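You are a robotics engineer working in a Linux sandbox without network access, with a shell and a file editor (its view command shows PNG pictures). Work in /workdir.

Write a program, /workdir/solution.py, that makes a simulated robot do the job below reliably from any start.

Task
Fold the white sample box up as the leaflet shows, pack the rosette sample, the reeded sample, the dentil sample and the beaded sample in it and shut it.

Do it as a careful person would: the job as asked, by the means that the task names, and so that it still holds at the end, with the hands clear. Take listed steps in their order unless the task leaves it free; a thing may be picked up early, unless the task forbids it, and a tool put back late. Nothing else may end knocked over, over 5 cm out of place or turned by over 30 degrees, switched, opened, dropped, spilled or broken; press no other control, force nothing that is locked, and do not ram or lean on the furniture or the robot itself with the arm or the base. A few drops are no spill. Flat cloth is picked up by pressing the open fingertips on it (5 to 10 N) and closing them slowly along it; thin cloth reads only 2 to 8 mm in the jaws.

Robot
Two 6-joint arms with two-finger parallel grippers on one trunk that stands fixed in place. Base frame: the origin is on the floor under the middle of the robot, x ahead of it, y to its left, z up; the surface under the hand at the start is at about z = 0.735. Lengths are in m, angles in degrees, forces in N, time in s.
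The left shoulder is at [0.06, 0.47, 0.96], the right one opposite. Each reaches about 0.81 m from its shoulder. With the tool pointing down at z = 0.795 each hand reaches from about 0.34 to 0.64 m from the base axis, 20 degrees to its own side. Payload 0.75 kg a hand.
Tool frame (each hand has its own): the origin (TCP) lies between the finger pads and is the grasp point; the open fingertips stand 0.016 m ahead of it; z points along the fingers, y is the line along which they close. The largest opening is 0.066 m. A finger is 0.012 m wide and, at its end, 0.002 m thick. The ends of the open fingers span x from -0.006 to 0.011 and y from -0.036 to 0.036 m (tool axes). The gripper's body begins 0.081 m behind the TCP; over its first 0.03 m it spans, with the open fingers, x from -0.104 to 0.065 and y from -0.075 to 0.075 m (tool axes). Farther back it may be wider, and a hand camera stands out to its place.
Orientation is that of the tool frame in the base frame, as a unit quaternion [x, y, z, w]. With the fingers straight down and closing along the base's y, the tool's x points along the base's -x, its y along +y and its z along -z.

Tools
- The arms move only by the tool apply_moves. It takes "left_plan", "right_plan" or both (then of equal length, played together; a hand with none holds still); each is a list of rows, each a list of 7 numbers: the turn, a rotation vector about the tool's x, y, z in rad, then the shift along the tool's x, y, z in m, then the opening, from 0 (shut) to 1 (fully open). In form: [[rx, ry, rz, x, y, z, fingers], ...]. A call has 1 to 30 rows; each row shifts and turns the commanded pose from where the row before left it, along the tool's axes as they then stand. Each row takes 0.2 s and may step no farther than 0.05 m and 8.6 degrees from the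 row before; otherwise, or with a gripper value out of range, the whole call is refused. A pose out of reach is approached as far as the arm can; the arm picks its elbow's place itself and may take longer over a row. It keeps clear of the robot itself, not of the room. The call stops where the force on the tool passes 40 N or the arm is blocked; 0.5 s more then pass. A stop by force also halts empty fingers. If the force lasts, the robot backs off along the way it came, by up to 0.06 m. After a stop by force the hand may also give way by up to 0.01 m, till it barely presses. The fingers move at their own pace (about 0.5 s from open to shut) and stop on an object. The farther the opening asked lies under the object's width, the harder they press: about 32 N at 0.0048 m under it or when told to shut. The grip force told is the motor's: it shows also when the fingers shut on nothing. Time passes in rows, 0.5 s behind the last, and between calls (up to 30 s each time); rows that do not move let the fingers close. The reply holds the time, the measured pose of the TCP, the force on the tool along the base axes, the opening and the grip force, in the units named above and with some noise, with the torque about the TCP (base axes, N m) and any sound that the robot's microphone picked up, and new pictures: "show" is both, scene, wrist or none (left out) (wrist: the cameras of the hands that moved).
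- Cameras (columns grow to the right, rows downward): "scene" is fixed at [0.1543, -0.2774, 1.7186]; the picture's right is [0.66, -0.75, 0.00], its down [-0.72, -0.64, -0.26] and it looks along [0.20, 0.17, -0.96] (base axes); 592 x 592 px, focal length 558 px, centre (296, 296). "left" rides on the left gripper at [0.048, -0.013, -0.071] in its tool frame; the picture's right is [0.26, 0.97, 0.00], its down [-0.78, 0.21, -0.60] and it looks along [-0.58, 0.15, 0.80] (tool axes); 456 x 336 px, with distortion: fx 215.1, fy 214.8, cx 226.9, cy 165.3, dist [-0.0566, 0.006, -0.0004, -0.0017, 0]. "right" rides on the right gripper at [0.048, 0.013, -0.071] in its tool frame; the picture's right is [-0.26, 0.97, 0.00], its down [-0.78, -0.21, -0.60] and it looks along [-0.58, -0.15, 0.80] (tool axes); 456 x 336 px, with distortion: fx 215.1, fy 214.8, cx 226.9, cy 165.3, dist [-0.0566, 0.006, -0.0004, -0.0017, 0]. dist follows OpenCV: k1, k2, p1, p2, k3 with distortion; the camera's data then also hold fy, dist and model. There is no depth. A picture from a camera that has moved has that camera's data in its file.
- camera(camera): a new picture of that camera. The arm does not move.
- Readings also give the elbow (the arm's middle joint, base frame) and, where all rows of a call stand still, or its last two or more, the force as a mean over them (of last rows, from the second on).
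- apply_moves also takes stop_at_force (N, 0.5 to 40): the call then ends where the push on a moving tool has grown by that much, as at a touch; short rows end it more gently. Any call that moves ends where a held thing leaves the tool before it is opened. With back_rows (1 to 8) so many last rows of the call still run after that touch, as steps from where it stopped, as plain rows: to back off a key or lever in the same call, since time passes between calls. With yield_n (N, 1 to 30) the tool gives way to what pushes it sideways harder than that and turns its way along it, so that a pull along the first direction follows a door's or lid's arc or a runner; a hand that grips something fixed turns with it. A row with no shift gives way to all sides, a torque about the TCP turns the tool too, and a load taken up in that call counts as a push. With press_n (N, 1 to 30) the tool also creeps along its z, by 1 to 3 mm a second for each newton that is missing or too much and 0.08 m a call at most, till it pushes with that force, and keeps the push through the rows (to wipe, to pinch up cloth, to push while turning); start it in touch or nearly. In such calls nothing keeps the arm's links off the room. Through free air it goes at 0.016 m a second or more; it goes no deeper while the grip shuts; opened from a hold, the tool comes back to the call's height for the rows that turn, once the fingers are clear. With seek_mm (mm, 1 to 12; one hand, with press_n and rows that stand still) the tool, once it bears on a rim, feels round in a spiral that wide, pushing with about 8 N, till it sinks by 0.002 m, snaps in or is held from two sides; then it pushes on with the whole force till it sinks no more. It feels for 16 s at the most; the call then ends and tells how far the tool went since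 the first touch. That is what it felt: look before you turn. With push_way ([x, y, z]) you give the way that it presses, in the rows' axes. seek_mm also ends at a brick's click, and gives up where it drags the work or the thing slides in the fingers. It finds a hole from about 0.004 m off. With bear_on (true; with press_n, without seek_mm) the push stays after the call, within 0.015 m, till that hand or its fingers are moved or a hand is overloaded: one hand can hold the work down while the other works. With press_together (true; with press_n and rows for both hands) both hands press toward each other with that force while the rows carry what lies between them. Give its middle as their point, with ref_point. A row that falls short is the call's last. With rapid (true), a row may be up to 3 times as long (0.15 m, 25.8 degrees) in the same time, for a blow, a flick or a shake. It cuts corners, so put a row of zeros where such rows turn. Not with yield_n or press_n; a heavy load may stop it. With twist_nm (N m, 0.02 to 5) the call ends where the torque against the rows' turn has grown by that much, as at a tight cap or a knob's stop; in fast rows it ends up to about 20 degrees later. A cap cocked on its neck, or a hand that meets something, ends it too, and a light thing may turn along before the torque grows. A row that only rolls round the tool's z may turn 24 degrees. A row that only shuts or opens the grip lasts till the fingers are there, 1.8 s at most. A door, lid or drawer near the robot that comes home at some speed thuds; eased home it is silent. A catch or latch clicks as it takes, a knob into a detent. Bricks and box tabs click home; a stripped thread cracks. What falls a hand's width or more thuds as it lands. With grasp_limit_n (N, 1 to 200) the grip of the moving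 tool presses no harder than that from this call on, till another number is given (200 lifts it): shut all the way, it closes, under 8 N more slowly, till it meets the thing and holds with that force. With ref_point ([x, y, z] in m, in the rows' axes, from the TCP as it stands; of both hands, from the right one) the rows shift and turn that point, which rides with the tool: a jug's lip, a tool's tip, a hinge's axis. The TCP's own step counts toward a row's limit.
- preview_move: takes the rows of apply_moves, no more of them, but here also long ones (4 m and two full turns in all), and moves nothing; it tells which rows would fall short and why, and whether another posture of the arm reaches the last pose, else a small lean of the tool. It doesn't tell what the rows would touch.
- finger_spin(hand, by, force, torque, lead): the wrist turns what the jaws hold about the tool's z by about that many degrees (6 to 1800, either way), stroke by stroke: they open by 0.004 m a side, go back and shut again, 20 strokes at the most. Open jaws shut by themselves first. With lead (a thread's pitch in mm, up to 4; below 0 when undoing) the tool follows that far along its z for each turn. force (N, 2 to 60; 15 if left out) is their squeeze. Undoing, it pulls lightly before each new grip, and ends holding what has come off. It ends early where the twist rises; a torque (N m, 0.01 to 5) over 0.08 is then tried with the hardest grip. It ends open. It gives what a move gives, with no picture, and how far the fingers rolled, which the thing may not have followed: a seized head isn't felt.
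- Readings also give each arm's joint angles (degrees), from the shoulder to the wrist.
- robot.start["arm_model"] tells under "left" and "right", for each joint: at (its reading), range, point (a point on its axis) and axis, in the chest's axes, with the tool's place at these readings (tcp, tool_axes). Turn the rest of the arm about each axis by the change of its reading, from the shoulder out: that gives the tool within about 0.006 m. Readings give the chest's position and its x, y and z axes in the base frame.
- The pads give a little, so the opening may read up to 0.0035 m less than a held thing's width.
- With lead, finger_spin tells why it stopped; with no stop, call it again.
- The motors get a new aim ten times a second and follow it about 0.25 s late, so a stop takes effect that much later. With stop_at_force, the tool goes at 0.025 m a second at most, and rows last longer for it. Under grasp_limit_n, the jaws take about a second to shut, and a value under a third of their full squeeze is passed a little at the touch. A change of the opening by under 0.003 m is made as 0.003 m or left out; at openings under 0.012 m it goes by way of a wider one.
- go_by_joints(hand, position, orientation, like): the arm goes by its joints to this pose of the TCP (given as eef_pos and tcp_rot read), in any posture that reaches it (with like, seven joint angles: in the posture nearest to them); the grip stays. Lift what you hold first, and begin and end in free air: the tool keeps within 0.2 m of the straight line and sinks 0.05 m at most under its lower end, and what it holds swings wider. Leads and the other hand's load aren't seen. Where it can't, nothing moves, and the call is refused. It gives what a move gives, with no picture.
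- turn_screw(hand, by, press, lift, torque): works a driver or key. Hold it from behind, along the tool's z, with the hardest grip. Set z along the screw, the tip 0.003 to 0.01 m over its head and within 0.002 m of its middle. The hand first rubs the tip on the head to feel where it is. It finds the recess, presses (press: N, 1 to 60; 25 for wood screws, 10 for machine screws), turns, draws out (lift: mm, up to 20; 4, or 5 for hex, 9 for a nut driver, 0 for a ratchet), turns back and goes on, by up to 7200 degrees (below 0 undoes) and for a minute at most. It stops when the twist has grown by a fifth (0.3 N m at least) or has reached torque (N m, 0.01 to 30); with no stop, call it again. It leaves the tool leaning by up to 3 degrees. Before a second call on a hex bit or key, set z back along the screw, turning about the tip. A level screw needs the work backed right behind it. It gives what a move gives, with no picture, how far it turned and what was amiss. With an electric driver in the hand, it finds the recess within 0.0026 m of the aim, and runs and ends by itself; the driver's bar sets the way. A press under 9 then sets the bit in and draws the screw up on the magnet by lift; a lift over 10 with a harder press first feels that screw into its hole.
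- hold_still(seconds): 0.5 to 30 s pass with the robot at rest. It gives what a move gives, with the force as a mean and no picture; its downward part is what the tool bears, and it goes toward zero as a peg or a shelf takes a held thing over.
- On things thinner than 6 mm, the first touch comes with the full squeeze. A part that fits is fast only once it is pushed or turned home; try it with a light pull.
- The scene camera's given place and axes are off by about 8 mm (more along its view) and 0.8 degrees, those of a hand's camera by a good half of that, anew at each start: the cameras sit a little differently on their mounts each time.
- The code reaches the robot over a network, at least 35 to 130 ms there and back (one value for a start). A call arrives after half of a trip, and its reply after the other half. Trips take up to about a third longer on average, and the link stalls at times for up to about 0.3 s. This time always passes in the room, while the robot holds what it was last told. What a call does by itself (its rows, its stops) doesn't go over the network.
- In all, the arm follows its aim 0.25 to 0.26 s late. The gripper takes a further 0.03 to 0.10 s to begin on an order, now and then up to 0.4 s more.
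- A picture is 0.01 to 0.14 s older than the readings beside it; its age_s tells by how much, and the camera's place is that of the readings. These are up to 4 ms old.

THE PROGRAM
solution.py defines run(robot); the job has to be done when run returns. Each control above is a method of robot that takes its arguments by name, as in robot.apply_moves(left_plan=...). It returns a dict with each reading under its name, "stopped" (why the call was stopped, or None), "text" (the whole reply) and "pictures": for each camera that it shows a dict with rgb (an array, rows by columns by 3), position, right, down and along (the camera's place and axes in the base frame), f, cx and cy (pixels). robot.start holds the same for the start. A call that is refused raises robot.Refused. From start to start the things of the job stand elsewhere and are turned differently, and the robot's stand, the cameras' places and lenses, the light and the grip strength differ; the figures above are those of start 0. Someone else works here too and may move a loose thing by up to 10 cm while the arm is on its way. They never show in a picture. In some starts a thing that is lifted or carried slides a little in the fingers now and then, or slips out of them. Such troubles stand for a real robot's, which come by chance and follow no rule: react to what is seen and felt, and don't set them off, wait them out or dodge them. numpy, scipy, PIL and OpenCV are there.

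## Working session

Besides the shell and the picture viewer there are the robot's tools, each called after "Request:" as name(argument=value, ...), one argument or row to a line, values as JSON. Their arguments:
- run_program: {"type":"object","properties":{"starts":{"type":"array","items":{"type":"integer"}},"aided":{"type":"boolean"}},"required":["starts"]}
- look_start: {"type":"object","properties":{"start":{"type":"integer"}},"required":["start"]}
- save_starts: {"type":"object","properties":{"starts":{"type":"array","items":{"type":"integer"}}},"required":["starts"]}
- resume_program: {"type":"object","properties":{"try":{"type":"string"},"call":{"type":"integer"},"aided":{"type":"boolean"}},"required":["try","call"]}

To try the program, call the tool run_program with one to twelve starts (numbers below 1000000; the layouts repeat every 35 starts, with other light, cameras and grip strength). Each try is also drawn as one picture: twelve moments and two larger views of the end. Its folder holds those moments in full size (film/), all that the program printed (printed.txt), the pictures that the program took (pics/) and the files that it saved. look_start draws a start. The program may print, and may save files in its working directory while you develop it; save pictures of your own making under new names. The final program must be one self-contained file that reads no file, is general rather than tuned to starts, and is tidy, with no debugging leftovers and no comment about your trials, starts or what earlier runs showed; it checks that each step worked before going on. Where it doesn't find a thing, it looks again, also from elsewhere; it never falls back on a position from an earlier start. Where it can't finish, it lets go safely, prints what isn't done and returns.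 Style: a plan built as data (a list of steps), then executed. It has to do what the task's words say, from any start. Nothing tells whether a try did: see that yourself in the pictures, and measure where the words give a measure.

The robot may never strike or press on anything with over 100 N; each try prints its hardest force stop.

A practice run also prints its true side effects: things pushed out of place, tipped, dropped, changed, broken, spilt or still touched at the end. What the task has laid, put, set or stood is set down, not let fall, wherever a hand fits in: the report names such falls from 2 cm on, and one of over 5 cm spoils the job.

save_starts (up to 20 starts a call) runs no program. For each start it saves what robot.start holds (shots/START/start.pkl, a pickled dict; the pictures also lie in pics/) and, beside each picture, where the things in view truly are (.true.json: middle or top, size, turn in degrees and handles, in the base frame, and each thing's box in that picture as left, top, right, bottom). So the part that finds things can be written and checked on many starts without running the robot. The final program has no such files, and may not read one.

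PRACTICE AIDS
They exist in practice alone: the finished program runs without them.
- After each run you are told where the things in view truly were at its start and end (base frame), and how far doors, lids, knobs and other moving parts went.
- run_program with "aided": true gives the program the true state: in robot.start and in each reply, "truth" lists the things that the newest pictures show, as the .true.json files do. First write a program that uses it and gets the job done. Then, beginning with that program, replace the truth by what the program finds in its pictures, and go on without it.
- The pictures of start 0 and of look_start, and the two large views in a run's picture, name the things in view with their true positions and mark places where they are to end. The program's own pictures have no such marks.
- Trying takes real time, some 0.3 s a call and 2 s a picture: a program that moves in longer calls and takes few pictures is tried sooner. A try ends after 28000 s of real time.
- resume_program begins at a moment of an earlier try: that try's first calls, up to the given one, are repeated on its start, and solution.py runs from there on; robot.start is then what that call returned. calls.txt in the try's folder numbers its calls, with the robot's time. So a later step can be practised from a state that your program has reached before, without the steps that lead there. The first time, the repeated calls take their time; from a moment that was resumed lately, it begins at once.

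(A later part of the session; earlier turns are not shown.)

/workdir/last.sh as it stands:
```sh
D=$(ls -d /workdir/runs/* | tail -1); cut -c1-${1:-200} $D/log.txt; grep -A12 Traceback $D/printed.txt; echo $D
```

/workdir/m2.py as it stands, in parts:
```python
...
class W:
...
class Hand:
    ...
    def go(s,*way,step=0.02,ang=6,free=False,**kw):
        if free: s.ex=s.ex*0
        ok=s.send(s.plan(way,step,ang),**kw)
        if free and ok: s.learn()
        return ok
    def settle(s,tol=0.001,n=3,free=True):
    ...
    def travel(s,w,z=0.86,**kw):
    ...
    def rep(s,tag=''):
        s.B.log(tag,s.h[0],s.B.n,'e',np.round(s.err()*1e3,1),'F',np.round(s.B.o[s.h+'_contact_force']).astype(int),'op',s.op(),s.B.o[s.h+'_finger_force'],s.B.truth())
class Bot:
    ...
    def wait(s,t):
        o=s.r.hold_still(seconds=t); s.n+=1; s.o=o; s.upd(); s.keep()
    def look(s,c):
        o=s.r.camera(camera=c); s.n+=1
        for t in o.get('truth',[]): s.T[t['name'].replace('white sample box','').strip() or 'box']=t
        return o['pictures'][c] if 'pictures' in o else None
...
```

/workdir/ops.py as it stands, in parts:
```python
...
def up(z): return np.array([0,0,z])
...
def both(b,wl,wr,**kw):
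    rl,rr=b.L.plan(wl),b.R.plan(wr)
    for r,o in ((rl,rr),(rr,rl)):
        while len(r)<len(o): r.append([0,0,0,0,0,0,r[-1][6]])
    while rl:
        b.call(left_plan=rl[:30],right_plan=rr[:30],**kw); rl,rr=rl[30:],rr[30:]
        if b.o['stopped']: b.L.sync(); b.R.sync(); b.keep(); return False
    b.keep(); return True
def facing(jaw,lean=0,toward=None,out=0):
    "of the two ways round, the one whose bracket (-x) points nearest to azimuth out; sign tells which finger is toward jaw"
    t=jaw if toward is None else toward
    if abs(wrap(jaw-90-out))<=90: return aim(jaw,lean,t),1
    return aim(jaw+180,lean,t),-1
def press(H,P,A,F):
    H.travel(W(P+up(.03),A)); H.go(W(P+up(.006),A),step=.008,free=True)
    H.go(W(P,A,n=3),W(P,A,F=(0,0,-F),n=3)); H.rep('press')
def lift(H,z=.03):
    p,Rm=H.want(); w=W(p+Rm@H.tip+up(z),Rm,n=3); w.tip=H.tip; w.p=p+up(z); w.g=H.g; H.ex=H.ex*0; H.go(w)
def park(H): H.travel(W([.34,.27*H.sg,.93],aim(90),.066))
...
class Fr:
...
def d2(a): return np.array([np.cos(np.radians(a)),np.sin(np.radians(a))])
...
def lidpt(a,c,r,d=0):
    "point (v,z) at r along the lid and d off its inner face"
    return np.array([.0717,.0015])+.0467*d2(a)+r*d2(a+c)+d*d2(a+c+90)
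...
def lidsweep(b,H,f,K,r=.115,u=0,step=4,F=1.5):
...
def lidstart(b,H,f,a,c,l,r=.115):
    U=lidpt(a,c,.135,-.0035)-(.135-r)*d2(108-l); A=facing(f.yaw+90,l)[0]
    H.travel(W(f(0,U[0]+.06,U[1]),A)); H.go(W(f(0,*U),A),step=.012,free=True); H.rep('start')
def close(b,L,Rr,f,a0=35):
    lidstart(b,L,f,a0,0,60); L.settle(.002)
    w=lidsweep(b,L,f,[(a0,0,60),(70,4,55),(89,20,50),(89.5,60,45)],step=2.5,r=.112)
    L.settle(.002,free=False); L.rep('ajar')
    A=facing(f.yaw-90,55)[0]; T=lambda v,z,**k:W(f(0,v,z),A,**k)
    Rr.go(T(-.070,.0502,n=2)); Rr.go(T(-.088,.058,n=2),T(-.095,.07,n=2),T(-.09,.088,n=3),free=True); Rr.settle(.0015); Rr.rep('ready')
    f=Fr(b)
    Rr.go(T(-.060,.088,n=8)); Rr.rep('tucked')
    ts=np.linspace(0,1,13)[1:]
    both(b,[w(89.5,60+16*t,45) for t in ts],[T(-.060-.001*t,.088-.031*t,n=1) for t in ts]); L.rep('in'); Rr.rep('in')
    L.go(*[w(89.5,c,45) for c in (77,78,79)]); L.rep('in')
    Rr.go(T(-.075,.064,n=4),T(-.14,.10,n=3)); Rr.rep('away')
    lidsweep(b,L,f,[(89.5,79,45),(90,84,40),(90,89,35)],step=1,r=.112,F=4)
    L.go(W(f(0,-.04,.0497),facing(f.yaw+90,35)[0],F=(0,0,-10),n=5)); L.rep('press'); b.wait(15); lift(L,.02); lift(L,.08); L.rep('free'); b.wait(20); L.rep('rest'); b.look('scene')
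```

```bash
cd /workdir; sh last.sh | grep -v '^ z' | sed -E 's/ (rs|ls|rfe|lfe|rbe|lbe|fw|wt|iw)=(8[5-9]|9[0-2])//g' | cut -c1-150
```

```text
restored /workdir/runs/024_start12/state.pkl
start l 3 e [ 0.4  0.2 -0.7] F [-8  2  7] op 0.0198 0.0 | 0.353 -0.060 y0 llw=92 rlw=88 lf=19
under l 4 e [1.  0.  1.3] F [-8  4  8] op 0.02 0.4 | 0.353 -0.060 y0 llw=92 rlw=88 lf=19
33 l 5 e [ 1.5 -1.   0.7] F [  5   1 -13] op 0.0203 1.1 | 0.353 -0.060 y0 llw=92 rlw=88 lf=37
59 l 6 e [ 0.8  0.6 -1.5] F [ -1   7 -11] op 0.021 2.9 | 0.353 -0.060 y0 llw=92 rlw=88 lf=53
85 l 7 e [1.  0.6 0. ] F [  1   5 -10] op 0.0205 1.9 | 0.353 -0.060 y0 llw=92 rlw=88 lf=81
102 l 8 e [ 1.  -0.6 -0.1] F [-8 10  6] op 0.0205 1.2 | 0.353 -0.060 y0 llw=92 rlw=88 lf=102
end l 8 e [ 1.  -0.6 -0.1] F [-8 10  6] op 0.0205 1.2 | 0.353 -0.060 y0 llw=92 rlw=88 lf=102
back l 10 e [-3.9 -3.7  5.8] F [ 2 -3  5] op 0.0198 0.1 | 0.353 -0.060 y0 llw=92 rlw=88 lf=61
press r 16 e [ 0.4 -0.7  0.6] F [-11 -15  26] op 0.0 17.2 | 0.350 -0.067 y0 llw=92 rlw=88 lf=61
grip l 20 e [ 3.7 -0.4 -0.7] F [-9  3  4] op 0.0025 9.8 | 0.350 -0.067 y0 llw=92 rlw=88 lf=62
26 l 21 e [-0.6  1.  -1.8] F [-6 10 -1] op 0.0025 9.8 | 0.350 -0.065 y1 bw=16 llw=92 l=11 rlw=88 lf=61
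50 l 22 e [-0.1  3.5 -3.9] F [-9 18  0] op 0.0025 10.4 | 0.350 -0.065 y1 bw=37 llw=92 l=14 rlw=88 lf=64
down l 24 e [-0.1  1.7 -3. ] F [11 -8 -5] op 0.0025 10.3 | 0.350 -0.065 y1 bw=19 llw=92 l=2 rlw=88 lf=66
free l 26 e [-1.7 -0.4 -2.6] F [ 0  0 -8] op 0.0205 0.1 | 0.350 -0.065 y1 bw=15 llw=92 rlw=88 lf=61
start l 28 e [-2.9 -4.4  5. ] F [-6  4  7] op 0.0 17.4 | 0.350 -0.065 y1 bw=15 llw=92 rlw=88 lf=61
[40.  5. 60.] l 30 e [-2.2 -1.5  1.1] F [ 0  3 -9] op 0.0 18.1 | 0.351 -0.065 y1 bw=37 llw=92 l=9 rlw=88 lf=61
[66.  8. 60.] l 31 e [-1.1  0.1 -3.1] F [-8  9  4] op 0.0 17.6 | 0.351 -0.065 y1 bw=64 llw=92 l=10 rlw=88 lf=61
[86.  9. 55.] l 32 e [-1.2  0.9 -3. ] F [-7 12  2] op 0.0 17.5 | 0.351 -0.065 y1 bw=84 llw=92 l=10 rlw=88 lf=61
[35.  0. 60.] l 34 e [-1.6  0.4 -0.4] F [ 1 -2  6] op 0.0 17.4 | 0.351 -0.064 y1 bw=41 llw=92 rlw=88 lf=61
press r 39 e [-0.3  1.2  0.9] F [ 2 -1 16] op 0.0 17.7 | 0.346 -0.071 y0 bw=40 llw=92 rlw=88 lf=61
start l 41 e [-0.8  0.9 -2.2] F [-8  6  6] op 0.0 12.9 | 0.346 -0.071 y0 bw=40 llw=92 rlw=88 lf=61
[70.  4. 55.] l 44 e [-0.4 -0.4  0.8] F [-8 10  3] op 0.0 12.6 | 0.346 -0.071 y0 bw=70 llw=92 l=4 rlw=88 lf=61
[89. 20. 50.] l 45 e [ 0.5  2.7 -0.9] F [-9 12  2] op 0.0 13.0 | 0.346 -0.071 y0 t1 bw=90 llw=92 l=15 rlw=88 lf=61
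[89.5 60.  45. ] l 46 e [-0.8  3.1 -5.1] F [-8 14  4] op 0.0 12.9 | 0.346 -0.071 y0 bw=90 llw=92 l=60 rlw=88 lf=61
ajar l 49 e [ 0.2  0.4 -0.7] F [ 0 -2 -6] op 0.0 13.5 | 0.346 -0.071 y0 bw=90 llw=92 l=58 rlw=88 lf=60
ready r 52 e [-1.3 -0.2 -0.2] F [10  4 -8] op 0.0 16.6 | 0.347 -0.077 y0 bw=90 llw=92 l=56 rlw=88 lf=60
tucked r 53 e [ 0.7 -2.8 -3. ] F [ -6 -10   4] op 0.0 17.1 | 0.348 -0.079 y0 bw=90 llw=92 l=54 rlw=88 lf=68
in l 54 e [ 4.2 -2.  15.6] F [-7 16 12] op 0.0 13.6 | 0.351 -0.083 y-1 bw=90 llw=92 l=65 rlw=88 lf=83
in r 54 e [ 2.5 -7.  -5.8] F [-6 -9  2] op 0.0 17.1 | 0.351 -0.083 y-1 bw=90 llw=92 l=65 rlw=88 lf=83
in l 55 e [ 4.7 -2.9 20.5] F [-10  19  16] op 0.0 13.0 | 0.352 -0.085 y-1 bw=90 llw=92 l=65 rlw=88 lf=85
away r 56 e [-1.2  2.  -1.7] F [ 8  3 -9] op 0.0 17.8 | 0.350 -0.084 y-3 bw=89 llw=92 l=74 rlw=88 lf=49
[90. 84. 40.] l 57 e [ 0.4  4.1 -2.5] F [-10  16   7] op 0.0 13.4 | 0.349 -0.084 y-3 bw=90 llw=92 l=84 rlw=88 lf=47
[90. 89. 35.] l 58 e [2.4 1.5 3. ] F [-11  18  11] op 0.0 13.4 | 0.351 -0.086 y-3 bw=91 llw=92 l=86 rlw=88 lf=28
press l 59 e [1.9 1.  2.6] F [ 6 -6 23] op 0.0 13.0 | 0.351 -0.087 y-3 bw=90 llw=92 l=89 rlw=88 lf=-4
free l 62 e [ -1.1   4.2 -12.6] F [ 1  0 -7] op 0.0 12.9 | 0.348 -0.095 y-2 bw=78 llw=90 l=60 rlw=88 lf=-9
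rest l 63 e [-0.2  2.7 -2.6] F [ 5 -7 -3] op 0.0 13.4 | 0.347 -0.105 y0 bw=75 llw=90 l=59 rlw=88 lf=-9
/workdir/runs/027_start12
```

```bash
cd /workdir; python3 - <<'E'
s=open('ops.py').read()
a=s.index('def close(')
s=s[:a]+'''def flappt(a,c,p,r=.025,d=-.0035): return lidpt(a,c,.1336)+r*d2(a+c+p)+d*d2(a+c+p+90)
def close(b,L,Rr,f,a0=35):
    lidstart(b,L,f,a0,0,60); L.settle(.002)
    w=lidsweep(b,L,f,[(a0,0,60),(70,4,55),(86,20,50),(87,62,45)],step=2.5,r=.112)
    L.rep('ajar')
    A=facing(f.yaw-90,50)[0]; T=lambda v,z,**k:W(f(0,v,z),A,**k)
    lift(Rr,.01); Rr.go(T(-.10,.07,n=3),T(-.10,.105,n=3),T(*flappt(88,62,35),n=3),free=True); Rr.settle(.0015); Rr.rep('ready')
    Rr.go(*[T(*flappt(88,62,p),n=1) for p in range(40,111,5)]); Rr.rep('tucked'); L.rep('tucked')
    ts=np.linspace(0,1,13)[1:]
    both(b,[w(87+t,62+16*t,45) for t in ts],[T(*flappt(88,62+15*t,110),n=1) for t in ts]); L.rep('in'); Rr.rep('in')
    Rr.go(T(-.075,.066,n=4),T(-.14,.10,n=3)); Rr.rep('away')
    lidsweep(b,L,f,[(88,78,45),(89,84,40),(90,88,35)],step=1,r=.112,F=4)
    L.go(W(f(0,-.04,.0497),facing(f.yaw+90,35)[0],F=(0,0,-8),n=5)); L.rep('press'); b.wait(15); lift(L,.02); lift(L,.08); L.rep('free'); b.wait(20); L.rep('rest'); b.look('scene')
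'''
s=s.replace("w.p=p+up(z); w.g=H.g; H.ex=H.ex*0; H.go(w)","d=(p-H.arm.pt[1])*[1,1,0]; w.p=p+up(z)+(d/np.linalg.norm(d)*.006 if H.F.any() else 0); w.g=H.g; w.n=1; H.ex=H.ex*0; H.go(w); H.rep('lift')")
open('ops.py','w').write(s)
E
cat > solution.py <<'E'
import sys; sys.path.insert(0,'/workdir')
from ops import *
def run(robot):
    b=Bot(robot,12); L,Rr=b.L,b.R
    lift(Rr); f=Fr(b)
    press(Rr,f(0,-.070,.0502),facing(f.yaw-90,50)[0],8)
    close(b,L,Rr,Fr(b))
E
python3 mock.py 12 .351 -.066 0 2>&1 | tail -5 | cut -c1-200
```

```text
mock ok
```

Request:
resume_program(
  try="027_start12",
  call=356,
  aided=true,
)

```text
start 12: the program ran to its end; ended at 869 s after 24 calls; force stops 0; side effects: sample tray was pushed out of place; sample box flap is still touched; picture: runs/028_start12/film.png
truly, at the start (base frame, m): white sample box middle [0.343, 0.053, 0.736], turned -99.0 degrees; rosette sample middle [0.308, -0.267, 0.748], turned -66.0 degrees; white sample box inside top [0.344, 0.053, 0.738], turned -99.0 degrees; reeded sample middle [0.344, -0.349, 0.748], turned -62.0 degrees; dentil sample middle [0.384, -0.233, 0.748], turned -71.0 degrees; beaded sample middle [0.421, -0.315, 0.748], turned -63.0 degrees; white sample box right side middle [0.325, -0.061, 0.736], turned to 0.0 degrees (shut 90.0, open 0.0); white sample box right front ear middle [0.228, -0.045, 0.736], turned to -0.0 degrees (shut 90.0, open 0.0); white sample box front wall middle [0.249, 0.068, 0.736], turned to -0.0 degrees (shut 90.0, open 0.0); white sample box wall top middle [0.222, 0.072, 0.736], turned to -0.0 degrees (shut 90.0, open 0.0); white sample box inner wall middle [0.196, 0.076, 0.736], turned to 0.0 degrees (shut 90.0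, open 0.0); white sample box right back ear middle [0.418, -0.076, 0.736], turned to 0.0 degrees (shut 90.0, open 0.0); sample tray middle [0.364, -0.291, 0.741], turned -66.0 degrees; white sample box back wall middle [0.437, 0.038, 0.736], turned to -0.0 degrees (shut 90.0, open 0.0); white sample box left side middle [0.361, 0.167, 0.736], turned to 0.0 degrees (shut 90.0, open 0.0); white sample box left front ear middle [0.265, 0.182, 0.736], turned to -0.0 degrees (shut 90.0, open 0.0)
truly, at the end (base frame, m): white sample box middle [0.351, -0.081, 0.736], turned 1.0 degrees; white sample box inside top [0.351, -0.079, 0.738], turned 1.0 degrees; white sample box lid flap middle [0.352, -0.115, 0.883], turned to -18.8 degrees (shut 90.0, open 0.0); white sample box lid middle [0.35, -0.053, 0.825], turned to 61.1 degrees (shut 90.0, open 0.0); white sample box wall top middle [0.352, -0.149, 0.783], turned to 90.9 degrees (shut 90.0, open 0.0); white sample box front wall middle [0.352, -0.153, 0.76], turned to 89.4 degrees (shut 90.0, open 0.0); white sample box inner wall middle [0.352, -0.145, 0.76], turned to 88.2 degrees (shut 90.0, open 0.0); white sample box right lid wing middle [0.438, -0.064, 0.813], turned to 87.8 degrees (shut 90.0, open 0.0); white sample box left lid wing middle [0.264, -0.068, 0.813], turned to 90.9 degrees (shut 90.0, open 0.0); white sample box right side middle [0.442, -0.079, 0.76], turned to 89.8 degrees (shut 90.0, open 0.0); white sample box left side middle [0.259, -0.083, 0.76], turned to 89.8 degrees (shut 90.0, open 0.0); white sample box back wall middle [0.349, -0.005, 0.76], turned to 80.0 degrees (shut 90.0, open 0.0); white sample box right back ear middle [0.415, -0.011, 0.76], turned to 88.9 degrees (shut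 90.0, open 0.0); white sample box left back ear middle [0.284, -0.014, 0.76], turned to 88.9 degrees (shut 90.0, open 0.0); sample tray middle [0.402, -0.445, 0.741], turned -66.0 degrees
truly, parts that move: white sample box right side turns from 90 (shut) to 0 (open) degrees: 0 at the start, 0 to 89.9 on the way, 89.8 at the end; white sample box right front ear turns from 90 (shut) to 0 (open) degrees: -0 at the start, -0 to -0 on the way, -0 at the end; white sample box front wall turns from 90 (shut) to 0 (open) degrees: -0 at the start, -0 to 89.4 on the way, 89.4 at the end; white sample box wall top turns from 90 (shut) to 0 (open) degrees: -0 at the start, -0 to 91 on the way, 90.9 at the end; white sample box inner wall turns from 90 (shut) to 0 (open) degrees: 0 at the start, 0 to 88.4 on the way, 88.2 at the end; white sample box right back ear turns from 90 (shut) to 0 (open) degrees: 0 at the start, 0 to 90.1 on the way, 88.9 at the end; white sample box back wall turns from 90 (shut) to 0 (open) degrees: -0 at the start, -0.1 to 90.6 on the way, 80 at the end; white sample box left side turns from 90 (shut) to 0 (open) degrees: 0 at the start, 0 to 89.9 on the way, 89.8 at the end
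```

```bash
cd /workdir; sh last.sh | grep -v '^ z' | sed -E 's/ (rs|ls|rfe|lfe|rbe|lbe|fw|wt|iw)=(8[5-9]|9[0-2])//g' | cut -c1-150
```

```text
restored /workdir/runs/027_start12/state.pkl
lift r 1 e [-3.3 -2.9 -9.6] F [ 0  0 -8] op 0.0 17.2 | 0.349 -0.067 y1 bw=40 llw=92 rlw=88 lf=61
press r 4 e [-0.5  0.8  0.3] F [ 0  1 18] op 0.0 17.4 | 0.349 -0.067 y1 bw=40 llw=92 rlw=88 lf=61
start l 6 e [-1.2  0.5 -2.4] F [-9  5  6] op 0.0 13.5 | 0.349 -0.067 y1 bw=40 llw=92 rlw=88 lf=61
[70.  4. 55.] l 8 e [ 0.2 -2.   0.3] F [-8  8  3] op 0.0 13.1 | 0.349 -0.067 y1 bw=70 llw=92 l=4 rlw=88 lf=61
[86. 20. 50.] l 9 e [ 1.6 -0.6 -1.2] F [-9 12  2] op 0.0 12.8 | 0.349 -0.067 y1 t1 bw=90 llw=92 l=12 rlw=88 lf=61
[87. 62. 45.] l 10 e [ 0.4  0.2 -4.2] F [-9 16  4] op 0.0 13.3 | 0.349 -0.067 y1 t1 bw=90 llw=92 l=59 rlw=88 lf=61
ajar l 10 e [ 0.4  0.2 -4.2] F [-9 16  4] op 0.0 13.3 | 0.349 -0.067 y1 t1 bw=90 llw=92 l=59 rlw=88 lf=61
lift r 11 e [-1.3 -2.4 -4.6] F [-1  0 -8] op 0.0 17.1 | 0.349 -0.070 y1 bw=90 llw=92 l=58 rlw=88 lf=61
ready r 13 e [-0.8 -0.4  0.8] F [ 3  0 -8] op 0.0 17.4 | 0.349 -0.071 y1 bw=90 llw=92 l=58 rlw=88 lf=61
tucked r 14 e [ 0.   0.4 -0.5] F [-9 -8  6] op 0.0 17.4 | 0.349 -0.047 y1 bw=90 llw=92 l=65 rlw=88 lf=68
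tucked l 14 e [-0.4 -1.6 -5. ] F [-5  7  4] op 0.0 13.1 | 0.349 -0.047 y1 bw=90 llw=92 l=65 rlw=88 lf=68
in l 15 e [-0.2  0.8 -5.4] F [-6 11  6] op 0.0 13.2 | 0.349 -0.048 y1 bw=90 llw=92 l=80 rlw=88 lf=61
in r 15 e [-3.2  0.  -0.4] F [-4 -2  6] op 0.0 17.1 | 0.349 -0.048 y1 bw=90 llw=92 l=80 rlw=88 lf=61
away r 16 e [-3.  -0.3 -1.7] F [  9   4 -10] op 0.0 17.6 | 0.348 -0.049 y1 bw=90 llw=92 l=80 rlw=88 lf=61
[89. 84. 40.] l 17 e [-0.8  2.7 -6.5] F [-12  16  10] op 0.0 13.1 | 0.348 -0.049 y1 bw=90 llw=92 l=86 rlw=88 lf=30
[90. 88. 35.] l 18 e [-0.2  0.9 -1.3] F [-10  17  12] op 0.0 12.6 | 0.349 -0.052 y1 bw=90 llw=92 l=88 rlw=88
press l 19 e [ 0.4 -1.9  4.5] F [ 2 -1 25] op 0.0 13.4 | 0.350 -0.054 y1 t1 bw=91 llw=92 l=88 rlw=88 lf=-6
lift l 21 e [ -0.9   2.1 -10.3] F [ 1  1 -8] op 0.0 12.9 | 0.351 -0.058 y1 bw=87 llw=91 l=89 rlw=88 lf=-24
lift l 22 e [-0.2 -0.2 -8. ] F [ 1  0 -6] op 0.0 13.8 | 0.351 -0.071 y1 bw=82 llw=91 l=63 rlw=88 lf=-22
free l 22 e [-0.2 -0.2 -8. ] F [ 1  0 -6] op 0.0 13.8 | 0.351 -0.071 y1 bw=82 llw=91 l=63 rlw=88 lf=-22
rest l 23 e [ 0.2 -2.1  2.2] F [ 4 -7 -3] op 0.0 12.7 | 0.351 -0.081 y1 bw=80 llw=91 l=61 rlw=88 lf=-19
/workdir/runs/028_start12
```

```bash
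cd /workdir
python3 - <<'E'
s=open('ops.py').read()
a=s.index('def close(')
s=s[:a]+'''def close(b,L,Rr,f,a0=38,r=.05):
    s=facing(f.yaw+90)[1]
    def w(a,c,F=2,off=0):
        p=a+c; l=np.interp(p,[50,100,125],[62,52,45]); U=lidpt(a,c,r,-.0015-off)+.002*d2(-l)*np.clip((170-p)/80,0,1); op=0
        if p>118: l=min(l,np.degrees(np.arctan2(U[1]-.032,.0742-U[0]))); op=min((.0742-U[0])/np.cos(np.radians(l)),(p-118)*.0022)
        return W(f(0,*U),facing(f.yaw+90,l)[0],op,-s,F=F*(f.R@np.r_[0,d2(p+90)]),n=1)
    def path(*K,step=2.5,**k):
        K=np.array(K,float); return [w(*(k0+(k1-k0)*t),**k) for k0,k1 in zip(K,K[1:]) for n in [int(abs(k1.sum()-k0.sum())/step)] for t in np.arange(1,n+1)/n]
    x=w(a0,0,0,.006); x.n=None; y=W(x.p,x.R); y.p=x.p+f.R@[0,.07,0]
    L.travel(y,grasp_limit_n=200); L.go(x,step=.012,free=True); L.settle(.002); L.rep('start')
    for K in (((a0,0),(70,4)),((70,4),(89,15)),((89,15),(89,40)),((89,40),(89,62))): L.go(*path(*K)); L.rep(str(K[1]))
    A=facing(f.yaw-90,45)[0]; T=lambda v,z,**k:W(f(0,v,z),A,**k)
    lift(Rr,.01); Rr.go(T(-.10,.07,n=3),T(-.10,.105,n=3),T(*flappt(89,62,35),n=3),free=True); Rr.settle(.0015); Rr.rep('ready')
    Rr.go(*[T(*flappt(89,62,p),F=f.R@np.r_[0,d2(p+241)]*(p-40)/20,n=1) for p in range(43,113,7)]); Rr.rep('tucked'); L.rep('tucked')
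    ts=np.linspace(0,1,11)[1:]
    both(b,[w(89,62+16*t) for t in ts],[T(*flappt(89,62+16*t,110),F=f.R@[0,3.5,-.5],n=1) for t in ts]); L.rep('in'); Rr.rep('in')
    Rr.go(T(-.075,.066,n=4),T(-.14,.10,n=3)); Rr.rep('away')
    L.go(*path((89,78),(90,90),step=1,F=5)); L.rep('down')
    press(Rr,f(0,-.045,.0497),facing(f.yaw-90,35)[0],6); lift(L,.05); b.wait(12); lift(Rr,.02); lift(Rr,.08); b.wait(20); L.rep('rest'); b.look('scene')
'''
open('ops.py','w').write(s)
E
cat > solution.py <<'E'
import sys; sys.path.insert(0,'/workdir')
from ops import *
def run(robot):
    b=Bot(robot,12); L,Rr=b.L,b.R
    close(b,L,Rr,Fr(b))
E
cat > /tmp/t.py <<'E'
E
sed -i 's/^    close(b,L,Rr,Fr(b))/    if b.o["time_s"]==0: park(L); press(Rr,Fr(b)(0,-.070,.0502),facing(-90,50)[0],8)\n    close(b,L,Rr,Fr(b))/' solution.py
python3 mock.py 12 .351 -.066 0 2>&1 | tail -5 | cut -c1-200
```

```text
mock ok
```

Request:
resume_program(
  try="028_start12",
  call=360,
  aided=true,
)

```text
start 12: the program ran to its end; ended at 872 s after 25 calls; force stops 0; side effects: sample tray was pushed out of place; picture: runs/029_start12/film.png
truly, at the start (base frame, m): white sample box middle [0.343, 0.053, 0.736], turned -99.0 degrees; rosette sample middle [0.308, -0.267, 0.748], turned -66.0 degrees; white sample box inside top [0.344, 0.053, 0.738], turned -99.0 degrees; reeded sample middle [0.344, -0.349, 0.748], turned -62.0 degrees; dentil sample middle [0.384, -0.233, 0.748], turned -71.0 degrees; beaded sample middle [0.421, -0.315, 0.748], turned -63.0 degrees; white sample box right side middle [0.325, -0.061, 0.736], turned to 0.0 degrees (shut 90.0, open 0.0); white sample box right front ear middle [0.228, -0.045, 0.736], turned to -0.0 degrees (shut 90.0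, open 0.0); white sample box front wall middle [0.249, 0.068, 0.736], turned to -0.0 degrees (shut 90.0, open 0.0); white sample box wall top middle [0.222, 0.072, 0.736], turned to -0.0 degrees (shut 90.0, open 0.0); white sample box inner wall middle [0.196, 0.076, 0.736], turned to 0.0 degrees (shut 90.0, open 0.0); white sample box right back ear middle [0.418, -0.076, 0.736], turned to 0.0 degrees (shut 90.0, open 0.0); sample tray middle [0.364, -0.291, 0.741], turned -66.0 degrees; white sample box back wall middle [0.437, 0.038, 0.736], turned to -0.0 degrees (shut 90.0, open 0.0); white sample box left side middle [0.361, 0.167, 0.736], turned to 0.0 degrees (shut 90.0, open 0.0); white sample box left front ear middle [0.265, 0.182, 0.736], turned to -0.0 degrees (shut 90.0, open 0.0)
truly, at the end (base frame, m): white sample box inside top [0.348, -0.065, 0.738], turned 1.0 degrees; reeded sample middle [0.382, -0.503, 0.748], turned -62.0 degrees; white sample box lid middle [0.348, -0.06, 0.78], turned to 94.4 degrees (shut 90.0, open 0.0); white sample box back wall middle [0.347, 0.006, 0.76], turned to 88.4 degrees (shut 90.0, open 0.0); white sample box wall top middle [0.349, -0.135, 0.783], turned to 91.4 degrees (shut 90.0, open 0.0); white sample box right side middle [0.44, -0.065, 0.76], turned to 89.6 degrees (shut 90.0, open 0.0); white sample box left lid wing middle [0.261, -0.064, 0.762], turned to 90.6 degrees (shut 90.0, open 0.0); white sample box left side middle [0.256, -0.068, 0.76], turned to 89.6 degrees (shut 90.0, open 0.0); white sample box lid flap middle [0.349, -0.127, 0.758], turned to 85.4 degrees (shut 90.0, open 0.0); white sample box inner wall middle [0.349, -0.131, 0.76], turned to 87.7 degrees (shut 90.0, open 0.0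); white sample box front wall middle [0.349, -0.138, 0.76], turned to 89.4 degrees (shut 90.0, open 0.0); sample tray middle [0.402, -0.445, 0.741], turned -66.0 degrees; leaflet middle [0.785, 0.097, 0.868], turned -80.0 degrees
truly, parts that move: white sample box right side turns from 90 (shut) to 0 (open) degrees: 0 at the start, 0 to 89.6 on the way, 89.6 at the end; white sample box right front ear turns from 90 (shut) to 0 (open) degrees: -0 at the start, -0 to -0 on the way, -0 at the end; white sample box front wall turns from 90 (shut) to 0 (open) degrees: -0 at the start, -0 to 89.4 on the way, 89.4 at the end; white sample box wall top turns from 90 (shut) to 0 (open) degrees: -0 at the start, -0 to 91.4 on the way, 91.4 at the end; white sample box inner wall turns from 90 (shut) to 0 (open) degrees: 0 at the start, 0 to 88.4 on the way, 87.7 at the end; white sample box right back ear turns from 90 (shut) to 0 (open) degrees: 0 at the start, 0 to 90.1 on the way, 89.5 at the end; white sample box back wall turns from 90 (shut) to 0 (open) degrees: -0 at the start, -0 to 90.6 on the way, 88.4 at the end; white sample box left side turns from 90 (shut) to 0 (open) degrees: 0 at the start, 0 to 89.6 on the way, 89.6 at the end
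```

```bash
cd /workdir; sh last.sh | grep -v '^ z' | sed -E 's/ (rs|ls|rfe|lfe|rbe|lbe|fw|wt|iw)=(8[5-9]|9[0-2])//g' | cut -c1-150
```

```text
restored /workdir/runs/028_start12/state.pkl
start l 3 e [-0.5 -1.  -1.4] F [-2  1 -7] op 0.0 18.1 | 0.349 -0.067 y1 bw=41 llw=92 rlw=88 lf=66
(70, 4) l 4 e [-1.1 -2.4 -0.6] F [-1  3 -8] op 0.0 17.6 | 0.349 -0.067 y1 bw=71 llw=92 l=2 rlw=88 lf=61
(89, 15) l 5 e [-0.5 -0.1 -1.7] F [-8 12  5] op 0.0 18.2 | 0.349 -0.067 y1 t1 bw=90 llw=92 l=9 rlw=88 lf=61
(89, 40) l 6 e [ 1.2  0.7 -2.6] F [0 5 7] op 0.0243 0.2 | 0.349 -0.067 y1 bw=91 llw=92 l=38 rlw=88 lf=61
(89, 62) l 7 e [ 0.8  2.2 -3.7] F [-6 11  7] op 0.0622 0.7 | 0.349 -0.068 y1 bw=90 llw=92 l=62 rlw=88 lf=61
lift r 8 e [-3.4 -3.9 -1.6] F [-1 -1 -9] op 0.0 17.4 | 0.349 -0.068 y0 bw=90 llw=92 l=62 rlw=88 lf=61
ready r 12 e [-0.5 -0.4 -0.7] F [1 1 5] op 0.0 17.7 | 0.348 -0.069 y0 bw=90 llw=92 l=62 rlw=88 lf=61
tucked r 13 e [-0.4  0.6  0.5] F [ -9 -10   6] op 0.0 16.7 | 0.349 -0.065 y1 bw=85 llw=92 l=73 rlw=88 lf=89
tucked l 13 e [ 0.9  1.2 -3.8] F [-6 10  8] op 0.0625 0.8 | 0.349 -0.065 y1 bw=85 llw=92 l=73 rlw=88 lf=89
in l 14 e [ 1.2  3.2 -6.2] F [-7 14  6] op 0.0592 0.0 | 0.350 -0.063 y1 bw=87 llw=91 l=88 rlw=88 lf=90
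in r 14 e [-2.6 -1.3 -2.3] F [-3 -3  5] op 0.0 17.3 | 0.350 -0.063 y1 bw=87 llw=91 l=88 rlw=88 lf=90
away r 15 e [-2.  -0.1 -2. ] F [ 9  4 -7] op 0.0 17.3 | 0.349 -0.064 y1 bw=87 llw=91 l=88 rlw=88 lf=90
down l 16 e [-0.3  2.2 -2.3] F [-10  16  15] op 0.0563 0.0 | 0.349 -0.064 y1 bw=91 llw=91 l=92 rlw=88 lf=88
press r 19 e [-2.3 -2.7 -4.7] F [-2 -1 11] op 0.0 16.8 | 0.349 -0.065 y1 bw=91 llw=91 l=92 rlw=88 lf=88
lift l 20 e [-0.2  4.  -5.6] F [-1  1 -7] op 0.0565 0.1 | 0.349 -0.065 y1 bw=90 llw=91 l=93 rlw=88 lf=88
lift r 22 e [-1.6  0.5 -0.5] F [-1  0 -8] op 0.0 16.9 | 0.348 -0.067 y1 bw=88 llw=91 l=94 rlw=88 lf=85
lift r 23 e [-0.8 -1.   3.2] F [ 0  2 -7] op 0.0 17.3 | 0.348 -0.067 y1 bw=88 llw=91 l=94 rlw=88 lf=85
rest l 24 e [1.2 0.8 6.2] F [ 3 -5 -1] op 0.0565 0.2 | 0.348 -0.067 y1 bw=88 llw=91 l=94 rlw=88 lf=85
/workdir/runs/029_start12
```

```bash
cd /workdir
python3 - <<'E'
s=open('ops.py').read()
a=s.index("    A=facing(f.yaw-90,45)[0]; T=lambda v,z,**k:W(f(0,v,z),A,**k)\n    lift(Rr,.01); Rr.go(T(-.10,.07")
s=s[:a]+'''    A=facing(f.yaw-90,22)[0]; T=lambda v,z,**k:W(f(0,v,z),A,**k)
    lift(Rr,.01); Rr.go(W(f(0,-.10,.066),facing(f.yaw-90,45)[0],n=3),T(-.10,.085,n=4),T(-.086,.08,n=2),free=True); Rr.settle(.0015); Rr.rep('ready')
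    Rr.go(T(-.078,.075,n=2),T(-.058,.058,F=f.R@[0,2.5,-.5],n=8)); Rr.rep('tucked'); L.rep('tucked')
    for ts in np.array_split(np.linspace(0,1,13)[1:],3):
        both(b,[w(89,62+18*t,F=2+3*t) for t in ts],[T(-.058,.058-.005*t,F=f.R@[0,3,0],n=1) for t in ts]); L.rep('in'); Rr.rep('in')
    Rr.go(T(-.075,.06,n=4),T(-.12,.10,n=3)); Rr.rep('away')
    L.go(*path((89,80),(90,89),step=1,F=4)); L.rep('down'); b.wait(12); x=w(90,89,0,.004); x.p+=f.R@[0,.004,0]; x.n=2; L.go(x)
    lift(L,.05); b.wait(20); L.rep('rest'); b.look('scene')
'''
open('ops.py','w').write(s)
E
python3 mock.py 12 .351 -.066 0 2>&1 | tail -5 | cut -c1-200
```

```text
mock ok
```

Request:
resume_program(
  try="028_start12",
  call=360,
  aided=true,
)

```text
start 12: the program ran to its end; ended at 866 s after 21 calls; force stops 0; side effects: sample tray was pushed out of place; picture: runs/030_start12/film.png
truly, at the start (base frame, m): white sample box middle [0.343, 0.053, 0.736], turned -99.0 degrees; rosette sample middle [0.308, -0.267, 0.748], turned -66.0 degrees; white sample box inside top [0.344, 0.053, 0.738], turned -99.0 degrees; reeded sample middle [0.344, -0.349, 0.748], turned -62.0 degrees; dentil sample middle [0.384, -0.233, 0.748], turned -71.0 degrees; beaded sample middle [0.421, -0.315, 0.748], turned -63.0 degrees; white sample box right side middle [0.325, -0.061, 0.736], turned to 0.0 degrees (shut 90.0, open 0.0); white sample box right front ear middle [0.228, -0.045, 0.736], turned to -0.0 degrees (shut 90.0, open 0.0); white sample box front wall middle [0.249, 0.068, 0.736], turned to -0.0 degrees (shut 90.0, open 0.0); white sample box wall top middle [0.222, 0.072, 0.736], turned to -0.0 degrees (shut 90.0, open 0.0); white sample box inner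 wall middle [0.196, 0.076, 0.736], turned to 0.0 degrees (shut 90.0, open 0.0); white sample box right back ear middle [0.418, -0.076, 0.736], turned to 0.0 degrees (shut 90.0, open 0.0); sample tray middle [0.364, -0.291, 0.741], turned -66.0 degrees; white sample box back wall middle [0.437, 0.038, 0.736], turned to -0.0 degrees (shut 90.0, open 0.0); white sample box left side middle [0.361, 0.167, 0.736], turned to 0.0 degrees (shut 90.0, open 0.0); white sample box left front ear middle [0.265, 0.182, 0.736], turned to -0.0 degrees (shut 90.0, open 0.0)
truly, at the end (base frame, m): white sample box inside top [0.347, -0.065, 0.738], turned 0.0 degrees; reeded sample middle [0.382, -0.503, 0.748], turned -62.0 degrees; dentil sample middle [0.422, -0.387, 0.748], turned -71.0 degrees; beaded sample middle [0.459, -0.47, 0.748], turned -63.0 degrees; white sample box lid middle [0.347, -0.06, 0.78], turned to 94.3 degrees (shut 90.0, open 0.0); white sample box back wall middle [0.347, 0.006, 0.76], turned to 88.4 degrees (shut 90.0, open 0.0); white sample box wall top middle [0.348, -0.135, 0.783], turned to 91.6 degrees (shut 90.0, open 0.0); white sample box front wall middle [0.348, -0.138, 0.76], turned to 89.4 degrees (shut 90.0, open 0.0); white sample box inner wall middle [0.348, -0.131, 0.76], turned to 87.6 degrees (shut 90.0, open 0.0); white sample box lid flap middle [0.347, -0.127, 0.758], turned to 85.5 degrees (shut 90.0, open 0.0); white sample box right side middle [0.439, -0.066, 0.76], turned to 89.6 degrees (shut 90.0, open 0.0); white sample box left lid wing middle [0.261, -0.063, 0.763], turned to 91.5 degrees (shut 90.0, open 0.0); white sample box left side middle [0.256, -0.067, 0.76], turned to 89.6 degrees (shut 90.0, open 0.0); sample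 tray middle [0.402, -0.445, 0.741], turned -66.0 degrees; leaflet middle [0.785, 0.097, 0.868], turned -80.0 degrees
truly, parts that move: white sample box right side turns from 90 (shut) to 0 (open) degrees: 0 at the start, 0 to 89.6 on the way, 89.6 at the end; white sample box right front ear turns from 90 (shut) to 0 (open) degrees: -0 at the start, -0 to -0 on the way, -0 at the end; white sample box front wall turns from 90 (shut) to 0 (open) degrees: -0 at the start, -0 to 89.4 on the way, 89.4 at the end; white sample box wall top turns from 90 (shut) to 0 (open) degrees: -0 at the start, -0 to 91.6 on the way, 91.6 at the end; white sample box inner wall turns from 90 (shut) to 0 (open) degrees: 0 at the start, 0 to 88.4 on the way, 87.6 at the end; white sample box right back ear turns from 90 (shut) to 0 (open) degrees: 0 at the start, 0 to 90.1 on the way, 89.5 at the end; white sample box back wall turns from 90 (shut) to 0 (open) degrees: -0 at the start, -0 to 90.6 on the way, 88.4 at the end; white sample box left side turns from 90 (shut) to 0 (open) degrees: 0 at the start, 0 to 89.6 on the way, 89.6 at the end
```

```bash
cd /workdir; sh last.sh | tail -n +6 | sed -E 's/ (rs|ls|rfe|lfe|rbe|lbe|fw|wt|iw)=(8[5-9]|9[0-2])//g' | cut -c1-150; ls runs/030*/pics
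```

```text
(89, 62) l 7 e [ 1.5  0.9 -2.1] F [-7 10  7] op 0.0595 1.3 | 0.349 -0.067 y1 bw=90 llw=92 l=62 rlw=88 lf=61
lift r 8 e [-3.2 -4.  -1.8] F [-1 -1 -9] op 0.0 17.4 | 0.349 -0.068 y1 bw=90 llw=92 l=62 rlw=88 lf=61
ready r 10 e [-0.5  1.2  0.4] F [-7 -7  2] op 0.0 17.1 | 0.349 -0.068 y1 bw=90 llw=92 l=63 rlw=88 lf=61
tucked r 11 e [-0.1  3.1  1.4] F [-5 -8  5] op 0.0 17.1 | 0.348 -0.068 y0 bw=90 llw=92 l=64 rlw=88 lf=112
tucked l 11 e [ 1.6 -0.4 -2.5] F [-2  6  7] op 0.062 0.0 | 0.348 -0.068 y0 bw=90 llw=92 l=64 rlw=88 lf=112
in l 12 e [ 1.7  1.1 -0.5] F [-7 15 13] op 0.0597 0.4 | 0.349 -0.067 y0 bw=90 llw=92 l=66 rlw=88 lf=111
in r 12 e [ 0.4  1.7 -1.3] F [ 0 -8  4] op 0.0 17.9 | 0.349 -0.067 y0 bw=90 llw=92 l=66 rlw=88 lf=111
in l 13 e [2.2 1.7 3.4] F [-11  22  18] op 0.059 0.0 | 0.349 -0.068 y0 bw=91 llw=92 l=68 rlw=88 lf=109
in r 13 e [ 0.8 -1.  -3.7] F [ 3 -6  2] op 0.0 17.3 | 0.349 -0.068 y0 bw=91 llw=92 l=68 rlw=88 lf=109
in l 14 e [2.7 1.8 6.3] F [-12  26  22] op 0.0585 0.0 | 0.350 -0.069 y0 bw=91 llw=92 l=70 rlw=88 lf=106
in r 14 e [-0.1 -3.6 -5.1] F [ 4 -9  1] op 0.0 17.1 | 0.350 -0.069 y0 bw=91 llw=92 l=70 rlw=88 lf=106
away r 15 e [-0.9  1.1 -1.3] F [10  8 -7] op 0.0 17.8 | 0.347 -0.067 y0 bw=88 llw=92 l=94 rlw=88 lf=86
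down l 16 e [-0.4  1.9 -2.9] F [-10  15  10] op 0.0568 0.6 | 0.347 -0.068 y0 bw=90 llw=92 l=92 rlw=88 lf=88
lift l 19 e [ 2.   1.5 -7. ] F [-1  1 -8] op 0.0565 0.0 | 0.347 -0.066 y0 bw=88 llw=92 l=94 rlw=88 lf=86
rest l 20 e [ 3.7 -0.4  1. ] F [ 4 -4 -4] op 0.0565 0.1 | 0.347 -0.066 y0 bw=88 llw=92 l=94 rlw=88 lf=86
/workdir/runs/030_start12
445_scene.json
445_scene.png
```

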